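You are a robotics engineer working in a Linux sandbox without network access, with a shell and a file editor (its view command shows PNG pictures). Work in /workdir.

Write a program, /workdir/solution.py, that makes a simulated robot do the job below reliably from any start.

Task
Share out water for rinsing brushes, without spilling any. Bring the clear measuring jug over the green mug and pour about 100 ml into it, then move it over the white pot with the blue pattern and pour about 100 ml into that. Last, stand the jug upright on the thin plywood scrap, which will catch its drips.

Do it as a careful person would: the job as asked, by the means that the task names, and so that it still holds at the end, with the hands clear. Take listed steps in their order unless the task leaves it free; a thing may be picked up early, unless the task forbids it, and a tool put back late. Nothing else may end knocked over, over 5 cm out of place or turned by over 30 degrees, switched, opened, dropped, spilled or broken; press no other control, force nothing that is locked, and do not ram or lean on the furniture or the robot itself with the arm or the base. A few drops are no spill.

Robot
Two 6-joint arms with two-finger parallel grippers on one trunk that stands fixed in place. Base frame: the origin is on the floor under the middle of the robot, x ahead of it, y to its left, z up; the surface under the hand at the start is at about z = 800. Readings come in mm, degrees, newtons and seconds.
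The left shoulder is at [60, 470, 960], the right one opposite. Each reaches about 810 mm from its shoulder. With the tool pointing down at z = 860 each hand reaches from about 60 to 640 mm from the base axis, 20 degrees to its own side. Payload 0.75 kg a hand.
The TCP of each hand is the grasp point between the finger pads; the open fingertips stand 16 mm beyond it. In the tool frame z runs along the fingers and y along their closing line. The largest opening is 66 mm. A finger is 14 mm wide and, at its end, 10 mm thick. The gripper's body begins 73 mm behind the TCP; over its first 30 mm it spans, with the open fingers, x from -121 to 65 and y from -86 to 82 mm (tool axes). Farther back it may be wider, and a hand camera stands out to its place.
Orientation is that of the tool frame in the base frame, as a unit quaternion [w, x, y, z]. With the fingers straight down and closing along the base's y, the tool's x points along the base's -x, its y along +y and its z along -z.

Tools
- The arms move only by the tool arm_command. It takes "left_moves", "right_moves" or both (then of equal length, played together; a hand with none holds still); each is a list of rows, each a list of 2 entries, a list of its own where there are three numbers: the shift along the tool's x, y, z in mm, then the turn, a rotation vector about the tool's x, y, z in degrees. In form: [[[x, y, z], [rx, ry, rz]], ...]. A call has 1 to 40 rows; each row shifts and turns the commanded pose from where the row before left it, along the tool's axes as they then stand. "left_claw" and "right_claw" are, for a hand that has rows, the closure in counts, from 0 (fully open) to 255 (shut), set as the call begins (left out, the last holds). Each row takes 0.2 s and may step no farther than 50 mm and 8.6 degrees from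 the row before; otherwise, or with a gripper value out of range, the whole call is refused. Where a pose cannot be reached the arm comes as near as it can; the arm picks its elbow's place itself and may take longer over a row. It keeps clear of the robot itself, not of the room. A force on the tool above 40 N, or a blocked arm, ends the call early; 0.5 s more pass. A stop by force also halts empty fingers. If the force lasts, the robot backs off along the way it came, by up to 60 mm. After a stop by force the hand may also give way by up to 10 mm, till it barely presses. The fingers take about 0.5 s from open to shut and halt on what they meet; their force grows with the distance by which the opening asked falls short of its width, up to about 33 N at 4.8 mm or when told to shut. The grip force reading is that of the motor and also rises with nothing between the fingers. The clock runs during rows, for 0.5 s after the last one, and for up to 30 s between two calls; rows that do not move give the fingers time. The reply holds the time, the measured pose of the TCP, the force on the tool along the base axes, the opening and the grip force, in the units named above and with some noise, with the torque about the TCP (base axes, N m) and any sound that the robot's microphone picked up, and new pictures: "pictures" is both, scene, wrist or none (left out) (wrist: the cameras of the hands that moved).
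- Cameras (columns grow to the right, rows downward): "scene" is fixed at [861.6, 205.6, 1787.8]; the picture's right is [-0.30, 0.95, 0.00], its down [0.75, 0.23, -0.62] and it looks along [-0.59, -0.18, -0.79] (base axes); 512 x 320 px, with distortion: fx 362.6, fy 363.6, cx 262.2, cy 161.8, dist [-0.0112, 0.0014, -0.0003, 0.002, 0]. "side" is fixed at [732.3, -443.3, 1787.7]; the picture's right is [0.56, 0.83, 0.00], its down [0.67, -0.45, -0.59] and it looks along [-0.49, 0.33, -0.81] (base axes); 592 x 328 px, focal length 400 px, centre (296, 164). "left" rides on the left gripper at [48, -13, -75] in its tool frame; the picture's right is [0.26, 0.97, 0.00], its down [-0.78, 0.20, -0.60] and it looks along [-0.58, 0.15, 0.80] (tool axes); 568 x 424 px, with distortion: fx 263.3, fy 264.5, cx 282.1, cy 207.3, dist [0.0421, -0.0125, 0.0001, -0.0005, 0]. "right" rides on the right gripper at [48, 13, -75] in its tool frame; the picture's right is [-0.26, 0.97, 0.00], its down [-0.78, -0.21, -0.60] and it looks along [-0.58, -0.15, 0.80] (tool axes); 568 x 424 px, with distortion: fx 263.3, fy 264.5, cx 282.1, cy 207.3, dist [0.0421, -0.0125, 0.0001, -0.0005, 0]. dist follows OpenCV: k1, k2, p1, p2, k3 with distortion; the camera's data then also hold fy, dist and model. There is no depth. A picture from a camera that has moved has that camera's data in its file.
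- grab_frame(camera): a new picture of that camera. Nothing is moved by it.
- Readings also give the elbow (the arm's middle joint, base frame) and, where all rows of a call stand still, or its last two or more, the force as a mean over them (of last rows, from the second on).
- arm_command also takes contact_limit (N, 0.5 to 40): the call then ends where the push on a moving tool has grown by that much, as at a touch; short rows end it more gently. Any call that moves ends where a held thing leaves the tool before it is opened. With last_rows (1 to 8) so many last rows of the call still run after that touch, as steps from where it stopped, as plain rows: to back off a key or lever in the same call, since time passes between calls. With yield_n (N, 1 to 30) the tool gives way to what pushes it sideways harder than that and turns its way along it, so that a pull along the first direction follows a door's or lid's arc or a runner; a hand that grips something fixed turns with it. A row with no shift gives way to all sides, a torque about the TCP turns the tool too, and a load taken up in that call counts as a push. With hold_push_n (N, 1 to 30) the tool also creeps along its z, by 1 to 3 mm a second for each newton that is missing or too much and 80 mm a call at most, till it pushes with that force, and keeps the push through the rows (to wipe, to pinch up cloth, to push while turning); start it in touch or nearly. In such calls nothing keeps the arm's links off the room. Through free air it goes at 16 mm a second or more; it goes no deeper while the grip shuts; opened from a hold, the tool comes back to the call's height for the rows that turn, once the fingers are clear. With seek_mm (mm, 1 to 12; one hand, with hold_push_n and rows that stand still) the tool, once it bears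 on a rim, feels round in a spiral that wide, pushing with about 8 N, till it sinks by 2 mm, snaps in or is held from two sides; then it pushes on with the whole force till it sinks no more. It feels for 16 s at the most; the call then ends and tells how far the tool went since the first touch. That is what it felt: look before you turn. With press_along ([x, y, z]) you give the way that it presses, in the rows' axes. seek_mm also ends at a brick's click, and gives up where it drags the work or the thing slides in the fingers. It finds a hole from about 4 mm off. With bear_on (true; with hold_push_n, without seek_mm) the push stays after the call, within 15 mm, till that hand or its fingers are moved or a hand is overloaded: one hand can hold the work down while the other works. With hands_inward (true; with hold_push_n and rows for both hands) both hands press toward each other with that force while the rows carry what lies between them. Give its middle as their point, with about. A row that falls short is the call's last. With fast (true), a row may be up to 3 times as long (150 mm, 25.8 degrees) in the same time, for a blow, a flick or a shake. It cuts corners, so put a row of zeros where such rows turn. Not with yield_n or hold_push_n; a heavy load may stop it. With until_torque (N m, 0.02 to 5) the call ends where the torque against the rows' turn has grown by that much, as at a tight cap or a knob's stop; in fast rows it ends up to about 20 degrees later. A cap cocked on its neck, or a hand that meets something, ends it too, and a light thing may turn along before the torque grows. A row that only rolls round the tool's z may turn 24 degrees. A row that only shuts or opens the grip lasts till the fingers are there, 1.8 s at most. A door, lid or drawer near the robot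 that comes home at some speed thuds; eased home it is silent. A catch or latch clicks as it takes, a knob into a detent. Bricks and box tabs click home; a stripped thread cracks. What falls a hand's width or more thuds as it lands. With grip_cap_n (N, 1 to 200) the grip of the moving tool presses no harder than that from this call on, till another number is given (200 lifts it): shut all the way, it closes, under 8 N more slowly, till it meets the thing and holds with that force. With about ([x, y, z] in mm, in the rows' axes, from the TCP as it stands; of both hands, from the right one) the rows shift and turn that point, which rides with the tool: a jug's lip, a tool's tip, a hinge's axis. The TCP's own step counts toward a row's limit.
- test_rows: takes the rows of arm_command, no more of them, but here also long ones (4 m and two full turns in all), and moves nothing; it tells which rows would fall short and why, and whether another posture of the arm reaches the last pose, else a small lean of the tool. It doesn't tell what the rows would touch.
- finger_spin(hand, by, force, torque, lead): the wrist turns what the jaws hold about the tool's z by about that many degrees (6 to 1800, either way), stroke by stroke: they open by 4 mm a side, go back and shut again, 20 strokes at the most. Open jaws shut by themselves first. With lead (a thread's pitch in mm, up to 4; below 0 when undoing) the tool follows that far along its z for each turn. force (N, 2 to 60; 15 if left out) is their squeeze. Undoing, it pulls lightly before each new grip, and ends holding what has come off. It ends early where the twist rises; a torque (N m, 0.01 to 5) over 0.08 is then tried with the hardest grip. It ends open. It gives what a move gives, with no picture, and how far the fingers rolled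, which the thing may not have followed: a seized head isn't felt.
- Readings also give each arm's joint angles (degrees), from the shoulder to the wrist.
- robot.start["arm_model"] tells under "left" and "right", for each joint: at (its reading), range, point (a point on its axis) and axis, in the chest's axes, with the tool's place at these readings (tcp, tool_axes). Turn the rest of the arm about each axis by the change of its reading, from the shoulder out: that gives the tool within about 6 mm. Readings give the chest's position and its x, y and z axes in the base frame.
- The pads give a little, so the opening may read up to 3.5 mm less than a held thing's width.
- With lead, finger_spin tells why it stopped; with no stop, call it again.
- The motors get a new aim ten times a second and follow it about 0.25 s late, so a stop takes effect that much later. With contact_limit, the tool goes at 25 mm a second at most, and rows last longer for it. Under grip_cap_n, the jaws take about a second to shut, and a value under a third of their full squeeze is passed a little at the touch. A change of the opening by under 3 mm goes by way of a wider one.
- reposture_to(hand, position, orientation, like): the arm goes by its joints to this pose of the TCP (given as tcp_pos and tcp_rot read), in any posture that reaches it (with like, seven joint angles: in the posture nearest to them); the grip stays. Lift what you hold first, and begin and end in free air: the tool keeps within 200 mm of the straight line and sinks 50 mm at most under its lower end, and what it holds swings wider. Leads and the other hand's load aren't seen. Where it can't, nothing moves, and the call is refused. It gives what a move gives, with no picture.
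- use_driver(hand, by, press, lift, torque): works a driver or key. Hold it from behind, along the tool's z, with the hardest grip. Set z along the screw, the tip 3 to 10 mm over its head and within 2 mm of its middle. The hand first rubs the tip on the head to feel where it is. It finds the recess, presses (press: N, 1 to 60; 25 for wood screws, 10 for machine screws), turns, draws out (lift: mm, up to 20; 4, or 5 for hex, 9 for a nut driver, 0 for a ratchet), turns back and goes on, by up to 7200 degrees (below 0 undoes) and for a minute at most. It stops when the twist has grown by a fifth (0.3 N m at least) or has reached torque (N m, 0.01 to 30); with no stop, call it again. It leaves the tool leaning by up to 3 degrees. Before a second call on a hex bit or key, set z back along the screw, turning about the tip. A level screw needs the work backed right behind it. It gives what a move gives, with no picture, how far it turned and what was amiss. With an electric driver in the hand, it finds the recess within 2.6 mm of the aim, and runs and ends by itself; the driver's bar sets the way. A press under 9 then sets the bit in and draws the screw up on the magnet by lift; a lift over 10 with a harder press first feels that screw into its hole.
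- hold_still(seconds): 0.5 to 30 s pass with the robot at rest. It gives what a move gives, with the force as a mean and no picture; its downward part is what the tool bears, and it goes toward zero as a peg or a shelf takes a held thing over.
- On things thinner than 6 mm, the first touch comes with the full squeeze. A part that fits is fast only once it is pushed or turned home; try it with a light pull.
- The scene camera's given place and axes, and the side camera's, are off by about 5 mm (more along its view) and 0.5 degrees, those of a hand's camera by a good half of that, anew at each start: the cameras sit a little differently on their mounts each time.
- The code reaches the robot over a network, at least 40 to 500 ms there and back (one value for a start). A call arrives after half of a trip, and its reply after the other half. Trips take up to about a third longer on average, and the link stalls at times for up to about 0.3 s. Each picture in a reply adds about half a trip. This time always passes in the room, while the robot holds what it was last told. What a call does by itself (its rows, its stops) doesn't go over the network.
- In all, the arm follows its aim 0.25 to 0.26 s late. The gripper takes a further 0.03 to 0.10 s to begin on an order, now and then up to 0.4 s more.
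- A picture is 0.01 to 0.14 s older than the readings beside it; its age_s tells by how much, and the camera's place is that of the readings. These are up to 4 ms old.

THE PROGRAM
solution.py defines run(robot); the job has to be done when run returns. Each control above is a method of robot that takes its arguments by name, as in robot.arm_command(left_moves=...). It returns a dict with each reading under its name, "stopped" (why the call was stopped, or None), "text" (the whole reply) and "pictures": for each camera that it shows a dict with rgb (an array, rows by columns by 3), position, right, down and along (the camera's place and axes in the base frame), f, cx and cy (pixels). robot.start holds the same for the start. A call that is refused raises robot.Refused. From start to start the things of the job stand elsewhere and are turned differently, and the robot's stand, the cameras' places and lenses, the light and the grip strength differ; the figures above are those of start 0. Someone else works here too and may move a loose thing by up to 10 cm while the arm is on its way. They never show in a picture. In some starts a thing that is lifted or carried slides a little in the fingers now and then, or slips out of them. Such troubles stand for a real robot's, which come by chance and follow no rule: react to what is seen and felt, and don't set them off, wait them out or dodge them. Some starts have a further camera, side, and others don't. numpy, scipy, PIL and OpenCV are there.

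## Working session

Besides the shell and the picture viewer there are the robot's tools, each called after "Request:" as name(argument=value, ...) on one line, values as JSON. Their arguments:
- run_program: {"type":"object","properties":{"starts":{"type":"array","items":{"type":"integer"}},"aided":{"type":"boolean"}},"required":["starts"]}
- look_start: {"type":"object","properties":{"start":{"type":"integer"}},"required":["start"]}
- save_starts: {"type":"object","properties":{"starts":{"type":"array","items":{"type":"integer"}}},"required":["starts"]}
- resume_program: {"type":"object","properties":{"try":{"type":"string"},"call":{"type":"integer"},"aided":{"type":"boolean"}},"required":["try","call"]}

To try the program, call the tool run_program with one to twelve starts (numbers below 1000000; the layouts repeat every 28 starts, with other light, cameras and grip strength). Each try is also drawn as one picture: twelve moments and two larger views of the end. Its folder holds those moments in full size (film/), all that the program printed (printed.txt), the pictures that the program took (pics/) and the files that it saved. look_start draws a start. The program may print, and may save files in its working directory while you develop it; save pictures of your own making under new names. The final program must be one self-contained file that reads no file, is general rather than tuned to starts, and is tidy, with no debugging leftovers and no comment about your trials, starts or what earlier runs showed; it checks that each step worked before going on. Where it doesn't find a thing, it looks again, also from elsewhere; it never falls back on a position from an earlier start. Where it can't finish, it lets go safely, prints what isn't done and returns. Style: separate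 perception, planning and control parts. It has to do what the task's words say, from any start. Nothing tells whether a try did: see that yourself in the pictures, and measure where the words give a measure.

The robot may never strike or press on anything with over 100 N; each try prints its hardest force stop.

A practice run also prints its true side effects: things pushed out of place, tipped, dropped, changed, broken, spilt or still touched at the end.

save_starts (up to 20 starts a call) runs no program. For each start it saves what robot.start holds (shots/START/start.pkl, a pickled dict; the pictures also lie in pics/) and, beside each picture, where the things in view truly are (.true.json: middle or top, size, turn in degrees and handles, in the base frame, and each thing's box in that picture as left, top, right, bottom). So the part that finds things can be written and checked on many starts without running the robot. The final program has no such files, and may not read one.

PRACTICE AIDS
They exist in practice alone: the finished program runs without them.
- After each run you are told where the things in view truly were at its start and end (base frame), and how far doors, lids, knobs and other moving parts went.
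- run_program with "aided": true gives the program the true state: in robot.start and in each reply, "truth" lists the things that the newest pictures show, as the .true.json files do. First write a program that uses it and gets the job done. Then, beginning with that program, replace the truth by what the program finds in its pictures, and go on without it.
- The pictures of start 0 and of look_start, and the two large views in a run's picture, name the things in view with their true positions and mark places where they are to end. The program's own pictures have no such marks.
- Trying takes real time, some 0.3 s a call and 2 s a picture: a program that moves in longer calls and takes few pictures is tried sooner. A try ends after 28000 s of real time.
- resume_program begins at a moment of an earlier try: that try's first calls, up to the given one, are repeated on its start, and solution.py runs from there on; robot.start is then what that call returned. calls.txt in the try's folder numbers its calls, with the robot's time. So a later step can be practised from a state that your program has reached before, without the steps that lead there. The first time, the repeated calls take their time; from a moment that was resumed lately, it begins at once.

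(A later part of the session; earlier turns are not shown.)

```bash
cd /workdir; cat > tools_list.py <<'E'
import pickle, json, sys, glob, os
for i in sorted(int(x) for x in os.listdir('shots')):
    s=pickle.load(open(f'shots/{i}/start.pkl','rb'))
    t=json.load(open(f'shots/{i}/pics/000_scene.true.json'))
    print('==',i, list(s['pictures']), 'L',s['left_tcp_pos'],'R',s['right_tcp_pos'], 'cam',s['pictures']['scene']['position'], s['pictures']['scene']['rgb'].shape, s['pictures']['scene']['f'])
    for th in t['things']:
        print('    ',th['name'],th.get('centre'),th.get('size'),th.get('yaw'),th.get('foot_top_z'),th.get('handles'), 'box' in th)
E
python3 tools_list.py
```

```text
== 0 ['scene', 'right', 'left', 'side'] L [300.6, 469.5, 1158.1] R [294.0, -198.8, 1131.7] cam [ 861.6  205.6 1787.8] (320, 512, 3) 362.6
     measuring jug [461.0, -144.0, 872.0] [173.0, 120.0, 145.0] -28.0 [800.0, 945.0] [[532.0, -181.0, 880.0]] True
     mug [299.0, -4.0, 847.0] [116.0, 78.0, 95.0] 93.0 [800.0, 895.0] [[296.0, 49.0, 855.0]] True
     flower pot [378.0, -413.0, 863.0] [164.0, 160.0, 125.0] -159.0 [800.0, 925.0] None True
     plywood scrap [312.0, 184.0, 803.0] [175.0, 118.0, 6.0] 150.0 [800.0, 806.0] None True
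     spray bottle [516.0, 665.0, 935.0] [111.0, 58.0, 270.0] -80.0 [800.0, 1070.0] None True
     sponge [526.0, 490.0, 816.0] None None None None True
     sanding block [526.0, 385.0, 815.0] [110.0, 62.0, 30.0] -172.0 [800.0, 830.0] None True
== 1 ['scene', 'right', 'left', 'side'] L [300.9, 470.0, 1158.0] R [324.1, -264.7, 1132.1] cam [ 898.1  182.6 1815.3] (320, 512, 3) 343.6
     measuring jug [456.0, -185.0, 872.0] [173.0, 120.0, 145.0] 104.0 [800.0, 945.0] [[437.0, -107.0, 880.0]] True
     mug [504.0, 59.0, 847.0] [116.0, 78.0, 95.0] -69.0 [800.0, 895.0] [[524.0, 9.0, 855.0]] True
     flower pot [416.0, -515.0, 863.0] [164.0, 160.0, 125.0] 177.0 [800.0, 925.0] None True
     plywood scrap [336.0, 112.0, 803.0] [175.0, 118.0, 6.0] 89.0 [800.0, 806.0] None True
     spray bottle trigger [583.0, 666.0, 1025.0] None None None [[582.0, 673.0, 1020.0]] False
     spray bottle [590.0, 630.0, 935.0] [111.0, 58.0, 270.0] -80.0 [800.0, 1070.0] None False
== 2 ['scene', 'right', 'left', 'side'] L [273.8, 96.9, 1131.7] R [299.4, -190.2, 1132.1] cam [ 891.2  364.2 1513.1] (320, 512, 3) 347.8
     measuring jug [462.0, -87.0, 872.0] [173.0, 120.0, 145.0] 121.0 [800.0, 945.0] [[421.0, -18.0, 880.0]] True
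     mug [421.0, 134.0, 847.0] [116.0, 78.0, 95.0] -80.0 [800.0, 895.0] [[430.0, 82.0, 855.0]] True
     flower pot [377.0, -433.0, 863.0] [164.0, 160.0, 125.0] 90.0 [800.0, 925.0] None True
     plywood scrap [298.0, 170.0, 803.0] [175.0, 118.0, 6.0] -90.0 [800.0, 806.0] None True
== 3 ['scene', 'right', 'left', 'side'] L [279.8, 77.8, 1130.7] R [304.4, -181.2, 1131.8] cam [ 841.3  515.7 1568.3] (320, 512, 3) 304.0
     measuring jug [515.0, -109.0, 872.0] [173.0, 120.0, 145.0] 46.0 [800.0, 945.0] [[571.0, -51.0, 880.0]] True
     mug [411.0, 53.0, 847.0] [116.0, 78.0, 95.0] 5.0 [800.0, 895.0] [[464.0, 58.0, 855.0]] True
     flower pot [510.0, -333.0, 863.0] [164.0, 160.0, 125.0] 99.0 [800.0, 925.0] None True
     plywood scrap [431.0, 253.0, 803.0] [175.0, 118.0, 6.0] -179.0 [800.0, 806.0] None True
== 4 ['scene', 'right', 'left', 'side'] L [263.0, 122.3, 1131.1] R [268.8, -109.5, 1131.3] cam [1091.7 -767.2 1756.8] (320, 512, 3) 432.2
     measuring jug [452.0, -61.0, 872.0] [173.0, 120.0, 145.0] 163.0 [800.0, 945.0] [[375.0, -37.0, 880.0]] True
     mug [435.0, 119.0, 847.0] [116.0, 78.0, 95.0] -77.0 [800.0, 895.0] [[447.0, 67.0, 855.0]] True
     flower pot [514.0, -278.0, 863.0] [164.0, 160.0, 125.0] -146.0 [800.0, 925.0] None True
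     plywood scrap [386.0, 325.0, 803.0] [175.0, 118.0, 6.0] 30.0 [800.0, 806.0] None True
== 5 ['scene', 'right', 'left', 'side'] L [300.8, 470.0, 1157.7] R [318.4, -271.8, 1132.8] cam [ 861.9  528.9 1559.6] (320, 512, 3) 384.9
     measuring jug [446.0, -126.0, 872.0] [173.0, 120.0, 145.0] -68.0 [800.0, 945.0] [[476.0, -200.0, 880.0]] True
     mug [427.0, 132.0, 847.0] [116.0, 78.0, 95.0] 92.0 [800.0, 895.0] [[426.0, 185.0, 855.0]] True
     flower pot [298.0, -395.0, 863.0] [164.0, 160.0, 125.0] 77.0 [800.0, 925.0] None True
     plywood scrap [274.0, 67.0, 803.0] [175.0, 118.0, 6.0] 86.0 [800.0, 806.0] None True
     spray bottle [540.0, 639.0, 935.0] [111.0, 58.0, 270.0] -80.0 [800.0, 1070.0] None False
     sponge [550.0, 465.0, 816.0] None None None None False
     sanding block [550.0, 360.0, 815.0] [110.0, 62.0, 30.0] -172.0 [800.0, 830.0] None False
== 6 ['scene', 'right', 'left', 'side'] L [273.5, 96.5, 1131.1] R [308.8, -174.5, 1131.4] cam [ 950.6  286.7 1544.7] (320, 512, 3) 322.4
     measuring jug [393.0, -169.0, 872.0] [173.0, 120.0, 145.0] -125.0 [800.0, 945.0] [[347.0, -235.0, 880.0]] True
     mug [500.0, 182.0, 847.0] [116.0, 78.0, 95.0] 113.0 [800.0, 895.0] [[479.0, 232.0, 855.0]] True
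     flower pot [502.0, -383.0, 863.0] [164.0, 160.0, 125.0] -178.0 [800.0, 925.0] None True
     plywood scrap [313.0, 163.0, 803.0] [175.0, 118.0, 6.0] 114.0 [800.0, 806.0] None True
== 7 ['scene', 'right', 'left', 'side'] L [275.5, 91.9, 1130.8] R [255.4, -136.3, 1154.5] cam [ 961.   135.2 1756.4] (320, 512, 3) 372.4
     measuring jug [336.0, -74.0, 872.0] [173.0, 120.0, 145.0] 148.0 [800.0, 945.0] [[267.0, -32.0, 880.0]] True
     mug [364.0, 106.0, 847.0] [116.0, 78.0, 95.0] -98.0 [800.0, 895.0] [[357.0, 53.0, 855.0]] True
     flower pot [483.0, -357.0, 863.0] [164.0, 160.0, 125.0] 147.0 [800.0, 925.0] None True
     plywood scrap [398.0, 290.0, 803.0] [175.0, 118.0, 6.0] -45.0 [800.0, 806.0] None True
== 8 ['scene', 'right', 'left', 'side'] L [274.8, 93.8, 1130.8] R [262.2, -124.2, 1158.0] cam [ 971.6 -391.7 1618.5] (320, 512, 3) 406.0
     measuring jug [444.0, -99.0, 872.0] [173.0, 120.0, 145.0] -141.0 [800.0, 945.0] [[381.0, -150.0, 880.0]] True
     mug [496.0, 207.0, 847.0] [116.0, 78.0, 95.0] -153.0 [800.0, 895.0] [[448.0, 183.0, 855.0]] True
     flower pot [464.0, -382.0, 863.0] [164.0, 160.0, 125.0] -158.0 [800.0, 925.0] None True
     plywood scrap [310.0, 145.0, 803.0] [175.0, 118.0, 6.0] -75.0 [800.0, 806.0] None True
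== 9 ['scene', 'right', 'left', 'side'] L [279.7, 79.1, 1130.5] R [260.3, -128.9, 1131.7] cam [1040.4  195.4 1603. ] (320, 512, 3) 366.4
     measuring jug [338.0, -114.0, 872.0] [173.0, 120.0, 145.0] -151.0 [800.0, 945.0] [[268.0, -153.0, 880.0]] True
     mug [419.0, 63.0, 847.0] [116.0, 78.0, 95.0] 172.0 [800.0, 895.0] [[366.0, 71.0, 855.0]] True
     flower pot [504.0, -359.0, 863.0] [164.0, 160.0, 125.0] -104.0 [800.0, 925.0] None True
     plywood scrap [387.0, 242.0, 803.0] [175.0, 118.0, 6.0] 152.0 [800.0, 806.0] None True
== 10 ['scene', 'right', 'left', 'side'] L [279.5, 79.3, 1130.4] R [302.7, -184.5, 1131.7] cam [ 726.2  429.7 1626.8] (320, 512, 3) 329.4
     measuring jug [552.0, -117.0, 872.0] [173.0, 120.0, 145.0] 164.0 [800.0, 945.0] [[475.0, -95.0, 880.0]] True
     mug [497.0, 46.0, 847.0] [116.0, 78.0, 95.0] 162.0 [800.0, 895.0] [[446.0, 62.0, 855.0]] True
     flower pot [433.0, -325.0, 863.0] [164.0, 160.0, 125.0] -120.0 [800.0, 925.0] None True
     plywood scrap [348.0, 159.0, 803.0] [175.0, 118.0, 6.0] -91.0 [800.0, 806.0] None True
== 11 ['scene', 'right', 'left', 'side'] L [284.9, 57.5, 1130.0] R [291.6, -201.6, 1131.9] cam [ 651.8 -706.1 1573.1] (320, 512, 3) 349.9
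     measuring jug [309.0, -61.0, 872.0] [173.0, 120.0, 145.0] 100.0 [800.0, 945.0] [[295.0, 19.0, 880.0]] True
     mug [510.0, 73.0, 847.0] [116.0, 78.0, 95.0] -50.0 [800.0, 895.0] [[545.0, 32.0, 855.0]] True
     flower pot [517.0, -347.0, 863.0] [164.0, 160.0, 125.0] 82.0 [800.0, 925.0] None True
     plywood scrap [324.0, 154.0, 803.0] [175.0, 118.0, 6.0] -64.0 [800.0, 806.0] None True
== 12 ['scene', 'right', 'left', 'side'] L [285.1, 54.3, 1130.1] R [305.9, -179.1, 1132.0] cam [ 728.4  337.  1695.8] (320, 512, 3) 305.1
     measuring jug [520.0, -97.0, 872.0] [173.0, 120.0, 145.0] -98.0 [800.0, 945.0] [[509.0, -176.0, 880.0]] True
     mug [496.0, 90.0, 847.0] [116.0, 78.0, 95.0] -109.0 [800.0, 895.0] [[479.0, 39.0, 855.0]] True
     flower pot [469.0, -431.0, 863.0] [164.0, 160.0, 125.0] 94.0 [800.0, 925.0] None True
     plywood scrap [350.0, 146.0, 803.0] [175.0, 118.0, 6.0] 85.0 [800.0, 806.0] None True
== 13 ['scene', 'right', 'left', 'side'] L [273.1, 98.5, 1130.6] R [269.4, -108.3, 1131.4] cam [ 713.2  341.3 1671.7] (320, 512, 3) 342.4
     measuring jug [455.0, -69.0, 872.0] [173.0, 120.0, 145.0] 79.0 [800.0, 945.0] [[470.0, 10.0, 880.0]] True
     mug [412.0, 144.0, 847.0] [116.0, 78.0, 95.0] -86.0 [800.0, 895.0] [[416.0, 91.0, 855.0]] True
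     flower pot [410.0, -359.0, 863.0] [164.0, 160.0, 125.0] 144.0 [800.0, 925.0] None True
     plywood scrap [294.0, 170.0, 803.0] [175.0, 118.0, 6.0] -90.0 [800.0, 806.0] None True
== 14 ['scene', 'right', 'left', 'side'] L [282.7, 67.5, 1131.0] R [283.5, -213.1, 1132.1] cam [ 747.1  241.1 1684.6] (320, 512, 3) 333.3
     measuring jug [327.0, -120.0, 872.0] [173.0, 120.0, 145.0] 179.0 [800.0, 945.0] [[247.0, -118.0, 880.0]] True
     mug [465.0, 69.0, 847.0] [116.0, 78.0, 95.0] 80.0 [800.0, 895.0] [[474.0, 121.0, 855.0]] True
     flower pot [488.0, -397.0, 863.0] [164.0, 160.0, 125.0] 51.0 [800.0, 925.0] None True
     plywood scrap [341.0, 82.0, 803.0] [175.0, 118.0, 6.0] -89.0 [800.0, 806.0] None True
== 15 ['scene', 'right', 'left', 'side'] L [263.5, 121.7, 1131.2] R [271.4, -102.8, 1131.1] cam [ 821.8 -640.5 1712. ] (320, 512, 3) 361.8
     measuring jug [414.0, -79.0, 872.0] [173.0, 120.0, 145.0] 156.0 [800.0, 945.0] [[340.0, -46.0, 880.0]] True
     mug [456.0, 74.0, 847.0] [116.0, 78.0, 95.0] -6.0 [800.0, 895.0] [[509.0, 68.0, 855.0]] True
     flower pot [549.0, -400.0, 863.0] [164.0, 160.0, 125.0] -124.0 [800.0, 925.0] None True
     plywood scrap [495.0, 291.0, 803.0] [175.0, 118.0, 6.0] 80.0 [800.0, 806.0] None True
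== 16 ['scene', 'right', 'left', 'side'] L [266.1, 116.2, 1131.0] R [269.0, -108.5, 1131.3] cam [ 973.8  293.  1562.4] (320, 512, 3) 363.4
     measuring jug [338.0, -43.0, 872.0] [173.0, 120.0, 145.0] 77.0 [800.0, 945.0] [[357.0, 35.0, 880.0]] True
     mug [493.0, 85.0, 847.0] [116.0, 78.0, 95.0] -104.0 [800.0, 895.0] [[480.0, 33.0, 855.0]] True
     flower pot [467.0, -394.0, 863.0] [164.0, 160.0, 125.0] -40.0 [800.0, 925.0] None True
     plywood scrap [333.0, 205.0, 803.0] [175.0, 118.0, 6.0] -83.0 [800.0, 806.0] None True
== 17 ['scene', 'right', 'left', 'side'] L [279.8, 79.1, 1130.8] R [307.9, -175.2, 1131.6] cam [1188.4  442.5 1792.1] (320, 512, 3) 432.2
     measuring jug [342.0, -110.0, 872.0] [173.0, 120.0, 145.0] 161.0 [800.0, 945.0] [[266.0, -84.0, 880.0]] True
     mug [447.0, 44.0, 847.0] [116.0, 78.0, 95.0] 167.0 [800.0, 895.0] [[394.0, 56.0, 855.0]] True
     flower pot [440.0, -403.0, 863.0] [164.0, 160.0, 125.0] 9.0 [800.0, 925.0] None True
     plywood scrap [364.0, 222.0, 803.0] [175.0, 118.0, 6.0] -174.0 [800.0, 806.0] None True
== 18 ['scene', 'right', 'left', 'side'] L [282.9, 67.5, 1130.7] R [277.7, -220.0, 1131.8] cam [ 988.7 -241.7 1623.8] (320, 512, 3) 432.2
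     measuring jug [370.0, -92.0, 872.0] [173.0, 120.0, 145.0] -82.0 [800.0, 945.0] [[381.0, -171.0, 880.0]] True
     mug [486.0, 133.0, 847.0] [116.0, 78.0, 95.0] 161.0 [800.0, 895.0] [[436.0, 151.0, 855.0]] True
     flower pot [338.0, -432.0, 863.0] [164.0, 160.0, 125.0] 71.0 [800.0, 925.0] None True
     plywood scrap [322.0, 118.0, 803.0] [175.0, 118.0, 6.0] -80.0 [800.0, 806.0] None True
== 19 ['scene', 'right', 'left', 'side'] L [300.2, 470.4, 1158.0] R [319.0, -270.9, 1132.6] cam [1300.9  503.1 1728.9] (320, 512, 3) 432.2
     measuring jug [329.0, -145.0, 872.0] [173.0, 120.0, 145.0] -118.0 [800.0, 945.0] [[292.0, -216.0, 880.0]] True
     mug [520.0, 56.0, 847.0] [116.0, 78.0, 95.0] 58.0 [800.0, 895.0] [[549.0, 102.0, 855.0]] True
     flower pot [432.0, -378.0, 863.0] [164.0, 160.0, 125.0] -139.0 [800.0, 925.0] None True
     plywood scrap [337.0, 65.0, 803.0] [175.0, 118.0, 6.0] 170.0 [800.0, 806.0] None True
     spray bottle trigger [557.0, 702.0, 1025.0] None None None [[556.0, 708.0, 1020.0]] True
     spray bottle [564.0, 665.0, 935.0] [111.0, 58.0, 270.0] -80.0 [800.0, 1070.0] None True
     sponge [574.0, 490.0, 816.0] None None None None True
     sanding block [574.0, 385.0, 815.0] [110.0, 62.0, 30.0] -172.0 [800.0, 830.0] None True
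== 20 ['scene', 'right', 'left', 'side'] L [283.1, 63.1, 1130.7] R [276.0, -221.7, 1132.3] cam [1026.5  287.1 1624.4] (320, 512, 3) 346.8
     measuring jug [428.0, -203.0, 872.0] [173.0, 120.0, 145.0] 155.0 [800.0, 945.0] [[355.0, -169.0, 880.0]] True
     mug [493.0, 28.0, 847.0] [116.0, 78.0, 95.0] 140.0 [800.0, 895.0] [[452.0, 63.0, 855.0]] True
     flower pot [376.0, -465.0, 863.0] [164.0, 160.0, 125.0] -158.0 [800.0, 925.0] None True
     plywood scrap [354.0, 265.0, 803.0] [175.0, 118.0, 6.0] -45.0 [800.0, 806.0] None True
== 21 ['scene', 'right', 'left', 'side'] L [272.1, 101.5, 1130.9] R [300.4, -187.3, 1131.8] cam [ 971.   588.8 1806.9] (320, 512, 3) 432.2
     measuring jug [437.0, -132.0, 872.0] [173.0, 120.0, 145.0] -143.0 [800.0, 945.0] [[373.0, -180.0, 880.0]] True
     mug [449.0, 128.0, 847.0] [116.0, 78.0, 95.0] 169.0 [800.0, 895.0] [[397.0, 139.0, 855.0]] True
     flower pot [422.0, -367.0, 863.0] [164.0, 160.0, 125.0] 138.0 [800.0, 925.0] None True
     plywood scrap [302.0, 170.0, 803.0] [175.0, 118.0, 6.0] -90.0 [800.0, 806.0] None True
== 22 ['scene', 'right', 'left', 'side'] L [309.4, 172.7, 1131.8] R [279.9, -78.3, 1130.8] cam [ 694.4  423.5 1751.2] (320, 512, 3) 300.7
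     measuring jug [447.0, -25.0, 872.0] [173.0, 120.0, 145.0] -87.0 [800.0, 945.0] [[451.0, -105.0, 880.0]] True
     mug [561.0, 159.0, 847.0] [116.0, 78.0, 95.0] -50.0 [800.0, 895.0] [[596.0, 118.0, 855.0]] True
     flower pot [483.0, -238.0, 863.0] [164.0, 160.0, 125.0] 76.0 [800.0, 925.0] None True
     plywood scrap [384.0, 277.0, 803.0] [175.0, 118.0, 6.0] 98.0 [800.0, 806.0] None True
== 23 ['scene', 'right', 'left', 'side'] L [300.5, 469.9, 1158.2] R [295.7, -195.4, 1132.1] cam [ 955.9  285.6 1732.8] (320, 512, 3) 355.3
     measuring jug [454.0, -208.0, 872.0] [173.0, 120.0, 145.0] 3.0 [800.0, 945.0] [[534.0, -204.0, 880.0]] True
     mug [385.0, 26.0, 847.0] [116.0, 78.0, 95.0] -180.0 [800.0, 895.0] [[331.0, 25.0, 855.0]] True
     flower pot [432.0, -460.0, 863.0] [164.0, 160.0, 125.0] 78.0 [800.0, 925.0] None True
     plywood scrap [435.0, 193.0, 803.0] [175.0, 118.0, 6.0] 108.0 [800.0, 806.0] None True
     spray bottle trigger [612.0, 702.0, 1025.0] None None None [[611.0, 708.0, 1020.0]] False
== 24 ['scene', 'right', 'left', 'side'] L [277.8, 84.9, 1129.9] R [310.8, -170.4, 1131.7] cam [1064.2   87.3 1573.6] (320, 512, 3) 412.2
     measuring jug [449.0, -111.0, 872.0] [173.0, 120.0, 145.0] -79.0 [800.0, 945.0] [[465.0, -189.0, 880.0]] True
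     mug [341.0, 105.0, 847.0] [116.0, 78.0, 95.0] -105.0 [800.0, 895.0] [[327.0, 53.0, 855.0]] True
     flower pot [498.0, -326.0, 863.0] [164.0, 160.0, 125.0] -165.0 [800.0, 925.0] None True
     plywood scrap [382.0, 259.0, 803.0] [175.0, 118.0, 6.0] 176.0 [800.0, 806.0] None True
== 25 ['scene', 'right', 'left', 'side'] L [300.5, 469.6, 1158.2] R [371.0, -350.9, 1132.3] cam [ 818.8  391.5 1777.4] (320, 512, 3) 341.4
     measuring jug [327.0, -202.0, 872.0] [173.0, 120.0, 145.0] -45.0 [800.0, 945.0] [[385.0, -259.0, 880.0]] True
     mug [507.0, -27.0, 847.0] [116.0, 78.0, 95.0] -22.0 [800.0, 895.0] [[556.0, -47.0, 855.0]] True
     flower pot [509.0, -446.0, 863.0] [164.0, 160.0, 125.0] -153.0 [800.0, 925.0] None True
     plywood scrap [431.0, 144.0, 803.0] [175.0, 118.0, 6.0] 174.0 [800.0, 806.0] None True
     spray bottle trigger [583.0, 670.0, 1025.0] None None None [[582.0, 677.0, 1020.0]] False
     spray bottle [590.0, 634.0, 935.0] [111.0, 58.0, 270.0] -80.0 [800.0, 1070.0] None False
== 26 ['scene', 'right', 'left', 'side'] L [282.6, 68.3, 1130.1] R [284.8, -210.6, 1131.5] cam [ 998.1    8.  1641.2] (320, 512, 3) 372.6
     measuring jug [422.0, -138.0, 872.0] [173.0, 120.0, 145.0] 79.0 [800.0, 945.0] [[437.0, -59.0, 880.0]] True
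     mug [526.0, 75.0, 847.0] [116.0, 78.0, 95.0] -126.0 [800.0, 895.0] [[495.0, 31.0, 855.0]] True
     flower pot [456.0, -379.0, 863.0] [164.0, 160.0, 125.0] -47.0 [800.0, 925.0] None True
     plywood scrap [355.0, 170.0, 803.0] [175.0, 118.0, 6.0] -90.0 [800.0, 806.0] None True
== 27 ['scene', 'right', 'left', 'side'] L [396.9, 470.6, 1126.2] R [279.4, -217.6, 1132.4] cam [1078.6 -134.9 1614.6] (320, 512, 3) 361.4
     measuring jug [454.0, -163.0, 872.0] [173.0, 120.0, 145.0] 171.0 [800.0, 945.0] [[374.0, -151.0, 880.0]] True
     mug [487.0, 29.0, 847.0] [116.0, 78.0, 95.0] 125.0 [800.0, 895.0] [[456.0, 72.0, 855.0]] True
     flower pot [517.0, -397.0, 863.0] [164.0, 160.0, 125.0] 81.0 [800.0, 925.0] None True
     plywood scrap [305.0, 80.0, 803.0] [175.0, 118.0, 6.0] 100.0 [800.0, 806.0] None True
     spray bottle [590.0, 637.0, 935.0] [111.0, 58.0, 270.0] -80.0 [800.0, 1070.0] None True
     sponge [600.0, 463.0, 816.0] None None None None True
     sanding block [600.0, 358.0, 815.0] [110.0, 62.0, 30.0] -172.0 [800.0, 830.0] None True
     glue bottle [690.0, 658.0, 887.0] [66.0, 42.0, 175.0] -170.0 [800.0, 975.0] None False
== 28 ['scene', 'right', 'left', 'side'] L [300.8, 469.4, 1158.0] R [321.7, -268.8, 1132.6] cam [ 980.9  378.9 1592.2] (320, 512, 3) 385.9
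     measuring jug [461.0, -144.0, 872.0] [173.0, 120.0, 145.0] -28.0 [800.0, 945.0] [[532.0, -181.0, 880.0]] True
     mug [299.0, -4.0, 847.0] [116.0, 78.0, 95.0] 93.0 [800.0, 895.0] [[296.0, 49.0, 855.0]] True
     flower pot [378.0, -413.0, 863.0] [164.0, 160.0, 125.0] -159.0 [800.0, 925.0] None True
     plywood scrap [312.0, 184.0, 803.0] [175.0, 118.0, 6.0] 150.0 [800.0, 806.0] None True
     spray bottle [516.0, 665.0, 935.0] [111.0, 58.0, 270.0] -80.0 [800.0, 1070.0] None False
     sponge [526.0, 490.0, 816.0] None None None None False
     sanding block [526.0, 385.0, 815.0] [110.0, 62.0, 30.0] -172.0 [800.0, 830.0] None True
== 29 ['scene', 'right', 'left', 'side'] L [284.3, 57.7, 1129.8] R [302.1, -289.6, 1166.8] cam [ 970.3  208.  1547.8] (320, 512, 3) 342.3
     measuring jug [456.0, -185.0, 872.0] [173.0, 120.0, 145.0] 104.0 [800.0, 945.0] [[437.0, -107.0, 880.0]] True
     mug [504.0, 59.0, 847.0] [116.0, 78.0, 95.0] -69.0 [800.0, 895.0] [[524.0, 9.0, 855.0]] True
     flower pot [416.0, -515.0, 863.0] [164.0, 160.0, 125.0] 177.0 [800.0, 925.0] None True
     plywood scrap [336.0, 112.0, 803.0] [175.0, 118.0, 6.0] 89.0 [800.0, 806.0] None True
== 30 ['scene', 'right', 'left', 'side'] L [282.1, 68.8, 1131.2] R [258.6, -131.0, 1132.0] cam [ 701.9  385.3 1663.4] (320, 512, 3) 314.3
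     measuring jug [462.0, -87.0, 872.0] [173.0, 120.0, 145.0] 121.0 [800.0, 945.0] [[420.0, -18.0, 880.0]] True
     mug [421.0, 134.0, 847.0] [116.0, 78.0, 95.0] -80.0 [800.0, 895.0] [[430.0, 81.0, 855.0]] True
     flower pot [377.0, -433.0, 863.0] [164.0, 160.0, 125.0] 90.0 [800.0, 925.0] None True
     plywood scrap [298.0, 170.0, 803.0] [175.0, 118.0, 6.0] -90.0 [800.0, 806.0] None True
== 31 ['scene', 'right', 'left', 'side'] L [267.0, 113.9, 1130.9] R [269.6, -107.2, 1131.2] cam [ 990.3  205.3 1655.6] (320, 512, 3) 354.9
     measuring jug [515.0, -109.0, 872.0] [173.0, 120.0, 145.0] 46.0 [800.0, 945.0] [[571.0, -51.0, 880.0]] True
     mug [411.0, 53.0, 847.0] [116.0, 78.0, 95.0] 5.0 [800.0, 895.0] [[464.0, 58.0, 855.0]] True
     flower pot [510.0, -333.0, 863.0] [164.0, 160.0, 125.0] 99.0 [800.0, 925.0] None True
     plywood scrap [431.0, 253.0, 803.0] [175.0, 118.0, 6.0] -179.0 [800.0, 806.0] None True
== 32 ['scene', 'right', 'left', 'side'] L [270.2, 105.5, 1130.4] R [276.9, -86.7, 1130.8] cam [ 635.4  598.6 1712.8] (320, 512, 3) 276.4
     measuring jug [452.0, -61.0, 872.0] [173.0, 120.0, 145.0] 163.0 [800.0, 945.0] [[375.0, -37.0, 880.0]] True
     mug [435.0, 119.0, 847.0] [116.0, 78.0, 95.0] -77.0 [800.0, 895.0] [[447.0, 67.0, 855.0]] True
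     flower pot [514.0, -278.0, 863.0] [164.0, 160.0, 125.0] -146.0 [800.0, 925.0] None True
     plywood scrap [386.0, 325.0, 803.0] [175.0, 118.0, 6.0] 30.0 [800.0, 806.0] None True
== 33 ['scene', 'right', 'left', 'side'] L [289.9, 43.3, 1129.8] R [281.1, -215.6, 1168.8] cam [ 642.1  237.6 1719.1] (320, 512, 3) 285.1
     measuring jug [446.0, -126.0, 872.0] [173.0, 120.0, 145.0] -68.0 [800.0, 945.0] [[476.0, -200.0, 880.0]] True
     mug [428.0, 132.0, 847.0] [116.0, 78.0, 95.0] 92.0 [800.0, 895.0] [[426.0, 185.0, 855.0]] True
     flower pot [298.0, -395.0, 863.0] [164.0, 160.0, 125.0] 77.0 [800.0, 925.0] None True
     plywood scrap [274.0, 67.0, 803.0] [175.0, 118.0, 6.0] 86.0 [800.0, 806.0] None True
== 34 ['scene', 'right', 'left', 'side'] L [286.3, 50.3, 1130.9] R [256.9, -134.6, 1131.8] cam [ 773.6  368.4 1651.9] (320, 512, 3) 288.7
     measuring jug [393.0, -169.0, 872.0] [173.0, 120.0, 145.0] -125.0 [800.0, 945.0] [[347.0, -235.0, 880.0]] True
     mug [500.0, 182.0, 847.0] [116.0, 78.0, 95.0] 113.0 [800.0, 895.0] [[479.0, 232.0, 855.0]] True
     flower pot [502.0, -383.0, 863.0] [164.0, 160.0, 125.0] -178.0 [800.0, 925.0] None True
     plywood scrap [313.0, 163.0, 803.0] [175.0, 118.0, 6.0] 114.0 [800.0, 806.0] None True
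== 35 ['scene', 'right', 'left', 'side'] L [277.3, 86.5, 1131.0] R [267.5, -111.3, 1130.9] cam [ 749.   604.4 2109. ] (320, 512, 3) 374.9
     measuring jug [336.0, -74.0, 872.0] [173.0, 120.0, 145.0] 148.0 [800.0, 945.0] [[267.0, -32.0, 880.0]] True
     mug [364.0, 106.0, 847.0] [116.0, 78.0, 95.0] -98.0 [800.0, 895.0] [[357.0, 53.0, 855.0]] True
     flower pot [483.0, -357.0, 863.0] [164.0, 160.0, 125.0] 147.0 [800.0, 925.0] None True
     plywood scrap [398.0, 290.0, 803.0] [175.0, 118.0, 6.0] -45.0 [800.0, 806.0] None True
== 36 ['scene', 'right', 'left', 'side'] L [271.9, 101.4, 1131.0] R [299.3, -190.3, 1132.4] cam [1008.2  158.1 1585.1] (320, 512, 3) 344.9
     measuring jug [444.0, -99.0, 872.0] [173.0, 120.0, 145.0] -141.0 [800.0, 945.0] [[381.0, -150.0, 880.0]] True
     mug [496.0, 207.0, 847.0] [116.0, 78.0, 95.0] -153.0 [800.0, 895.0] [[448.0, 183.0, 855.0]] True
     flower pot [464.0, -382.0, 863.0] [164.0, 160.0, 125.0] -158.0 [800.0, 925.0] None True
     plywood scrap [310.0, 145.0, 803.0] [175.0, 118.0, 6.0] -75.0 [800.0, 806.0] None True
== 37 ['scene', 'right', 'left', 'side'] L [269.3, 108.8, 1131.1] R [308.7, -173.2, 1131.7] cam [  749.7 -1044.6  1750.8] (320, 512, 3) 432.2
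     measuring jug [338.0, -114.0, 872.0] [173.0, 120.0, 145.0] -151.0 [800.0, 945.0] [[268.0, -153.0, 880.0]] True
     mug [419.0, 64.0, 847.0] [116.0, 78.0, 95.0] 172.0 [800.0, 895.0] [[366.0, 71.0, 855.0]] True
     flower pot [504.0, -359.0, 863.0] [164.0, 160.0, 125.0] -103.0 [800.0, 925.0] None True
     plywood scrap [387.0, 242.0, 803.0] [175.0, 118.0, 6.0] 152.0 [800.0, 806.0] None True
== 38 ['scene', 'right', 'left', 'side'] L [281.3, 72.8, 1130.0] R [291.5, -201.4, 1132.1] cam [ 975.6  363.5 1455.1] (320, 512, 3) 366.8
     measuring jug [552.0, -117.0, 872.0] [173.0, 120.0, 145.0] 164.0 [800.0, 945.0] [[475.0, -95.0, 880.0]] True
     mug [497.0, 45.0, 847.0] [116.0, 78.0, 95.0] 162.0 [800.0, 895.0] [[446.0, 62.0, 855.0]] True
     flower pot [433.0, -325.0, 863.0] [164.0, 160.0, 125.0] -120.0 [800.0, 925.0] None True
     plywood scrap [348.0, 159.0, 803.0] [175.0, 118.0, 6.0] -91.0 [800.0, 806.0] None True
== 39 ['scene', 'right', 'left', 'side'] L [274.4, 94.3, 1130.7] R [312.0, -168.4, 1131.4] cam [ 903.8  104.1 1673.6] (320, 512, 3) 352.1
     measuring jug [309.0, -61.0, 872.0] [173.0, 120.0, 145.0] 100.0 [800.0, 945.0] [[295.0, 19.0, 880.0]] True
     mug [511.0, 73.0, 847.0] [116.0, 78.0, 95.0] -50.0 [800.0, 895.0] [[545.0, 32.0, 855.0]] True
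     flower pot [517.0, -347.0, 863.0] [164.0, 160.0, 125.0] 82.0 [800.0, 925.0] None True
     plywood scrap [324.0, 154.0, 803.0] [175.0, 118.0, 6.0] -65.0 [800.0, 806.0] None True
```

```bash
cd /workdir; mkdir -p tmp; cat > mont.py <<'E'
import pickle, sys, numpy as np, cv2
def mont(ims, cols, name, labels=None, scale=1):
    h=max(i.shape[0] for i in ims); w=max(i.shape[1] for i in ims)
    rows=(len(ims)+cols-1)//cols
    M=np.zeros((rows*h,cols*w,3),np.uint8)
    for k,i in enumerate(ims):
        i=np.ascontiguousarray(i.copy())
        if labels: cv2.putText(i,str(labels[k]),(5,18),0,0.6,(255,255,0),2)
        M[k//cols*h:k//cols*h+i.shape[0],k%cols*w:k%cols*w+i.shape[1]]=i
    if scale!=1: M=cv2.resize(M,None,fx=scale,fy=scale,interpolation=cv2.INTER_AREA if scale<1 else cv2.INTER_CUBIC)
    cv2.imwrite(name,M[:,:,::-1])
if __name__=='__main__':
    cam=sys.argv[1]; ids=[int(x) for x in sys.argv[3:]]
    mont([pickle.load(open(f'shots/{i}/start.pkl','rb'))['pictures'][cam]['rgb'] for i in ids],3,sys.argv[2],ids)
E
python3 mont.py scene tmp/a.png 1 2 3 4 5 6 7 8 9 10 11 12; python3 mont.py right tmp/b.png 1 2 3 4 5 6 7 8 9; python3 mont.py side tmp/c.png 1 2 3 4 5 6 7 8 9 10 11 12
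```

```text
(no output)
```

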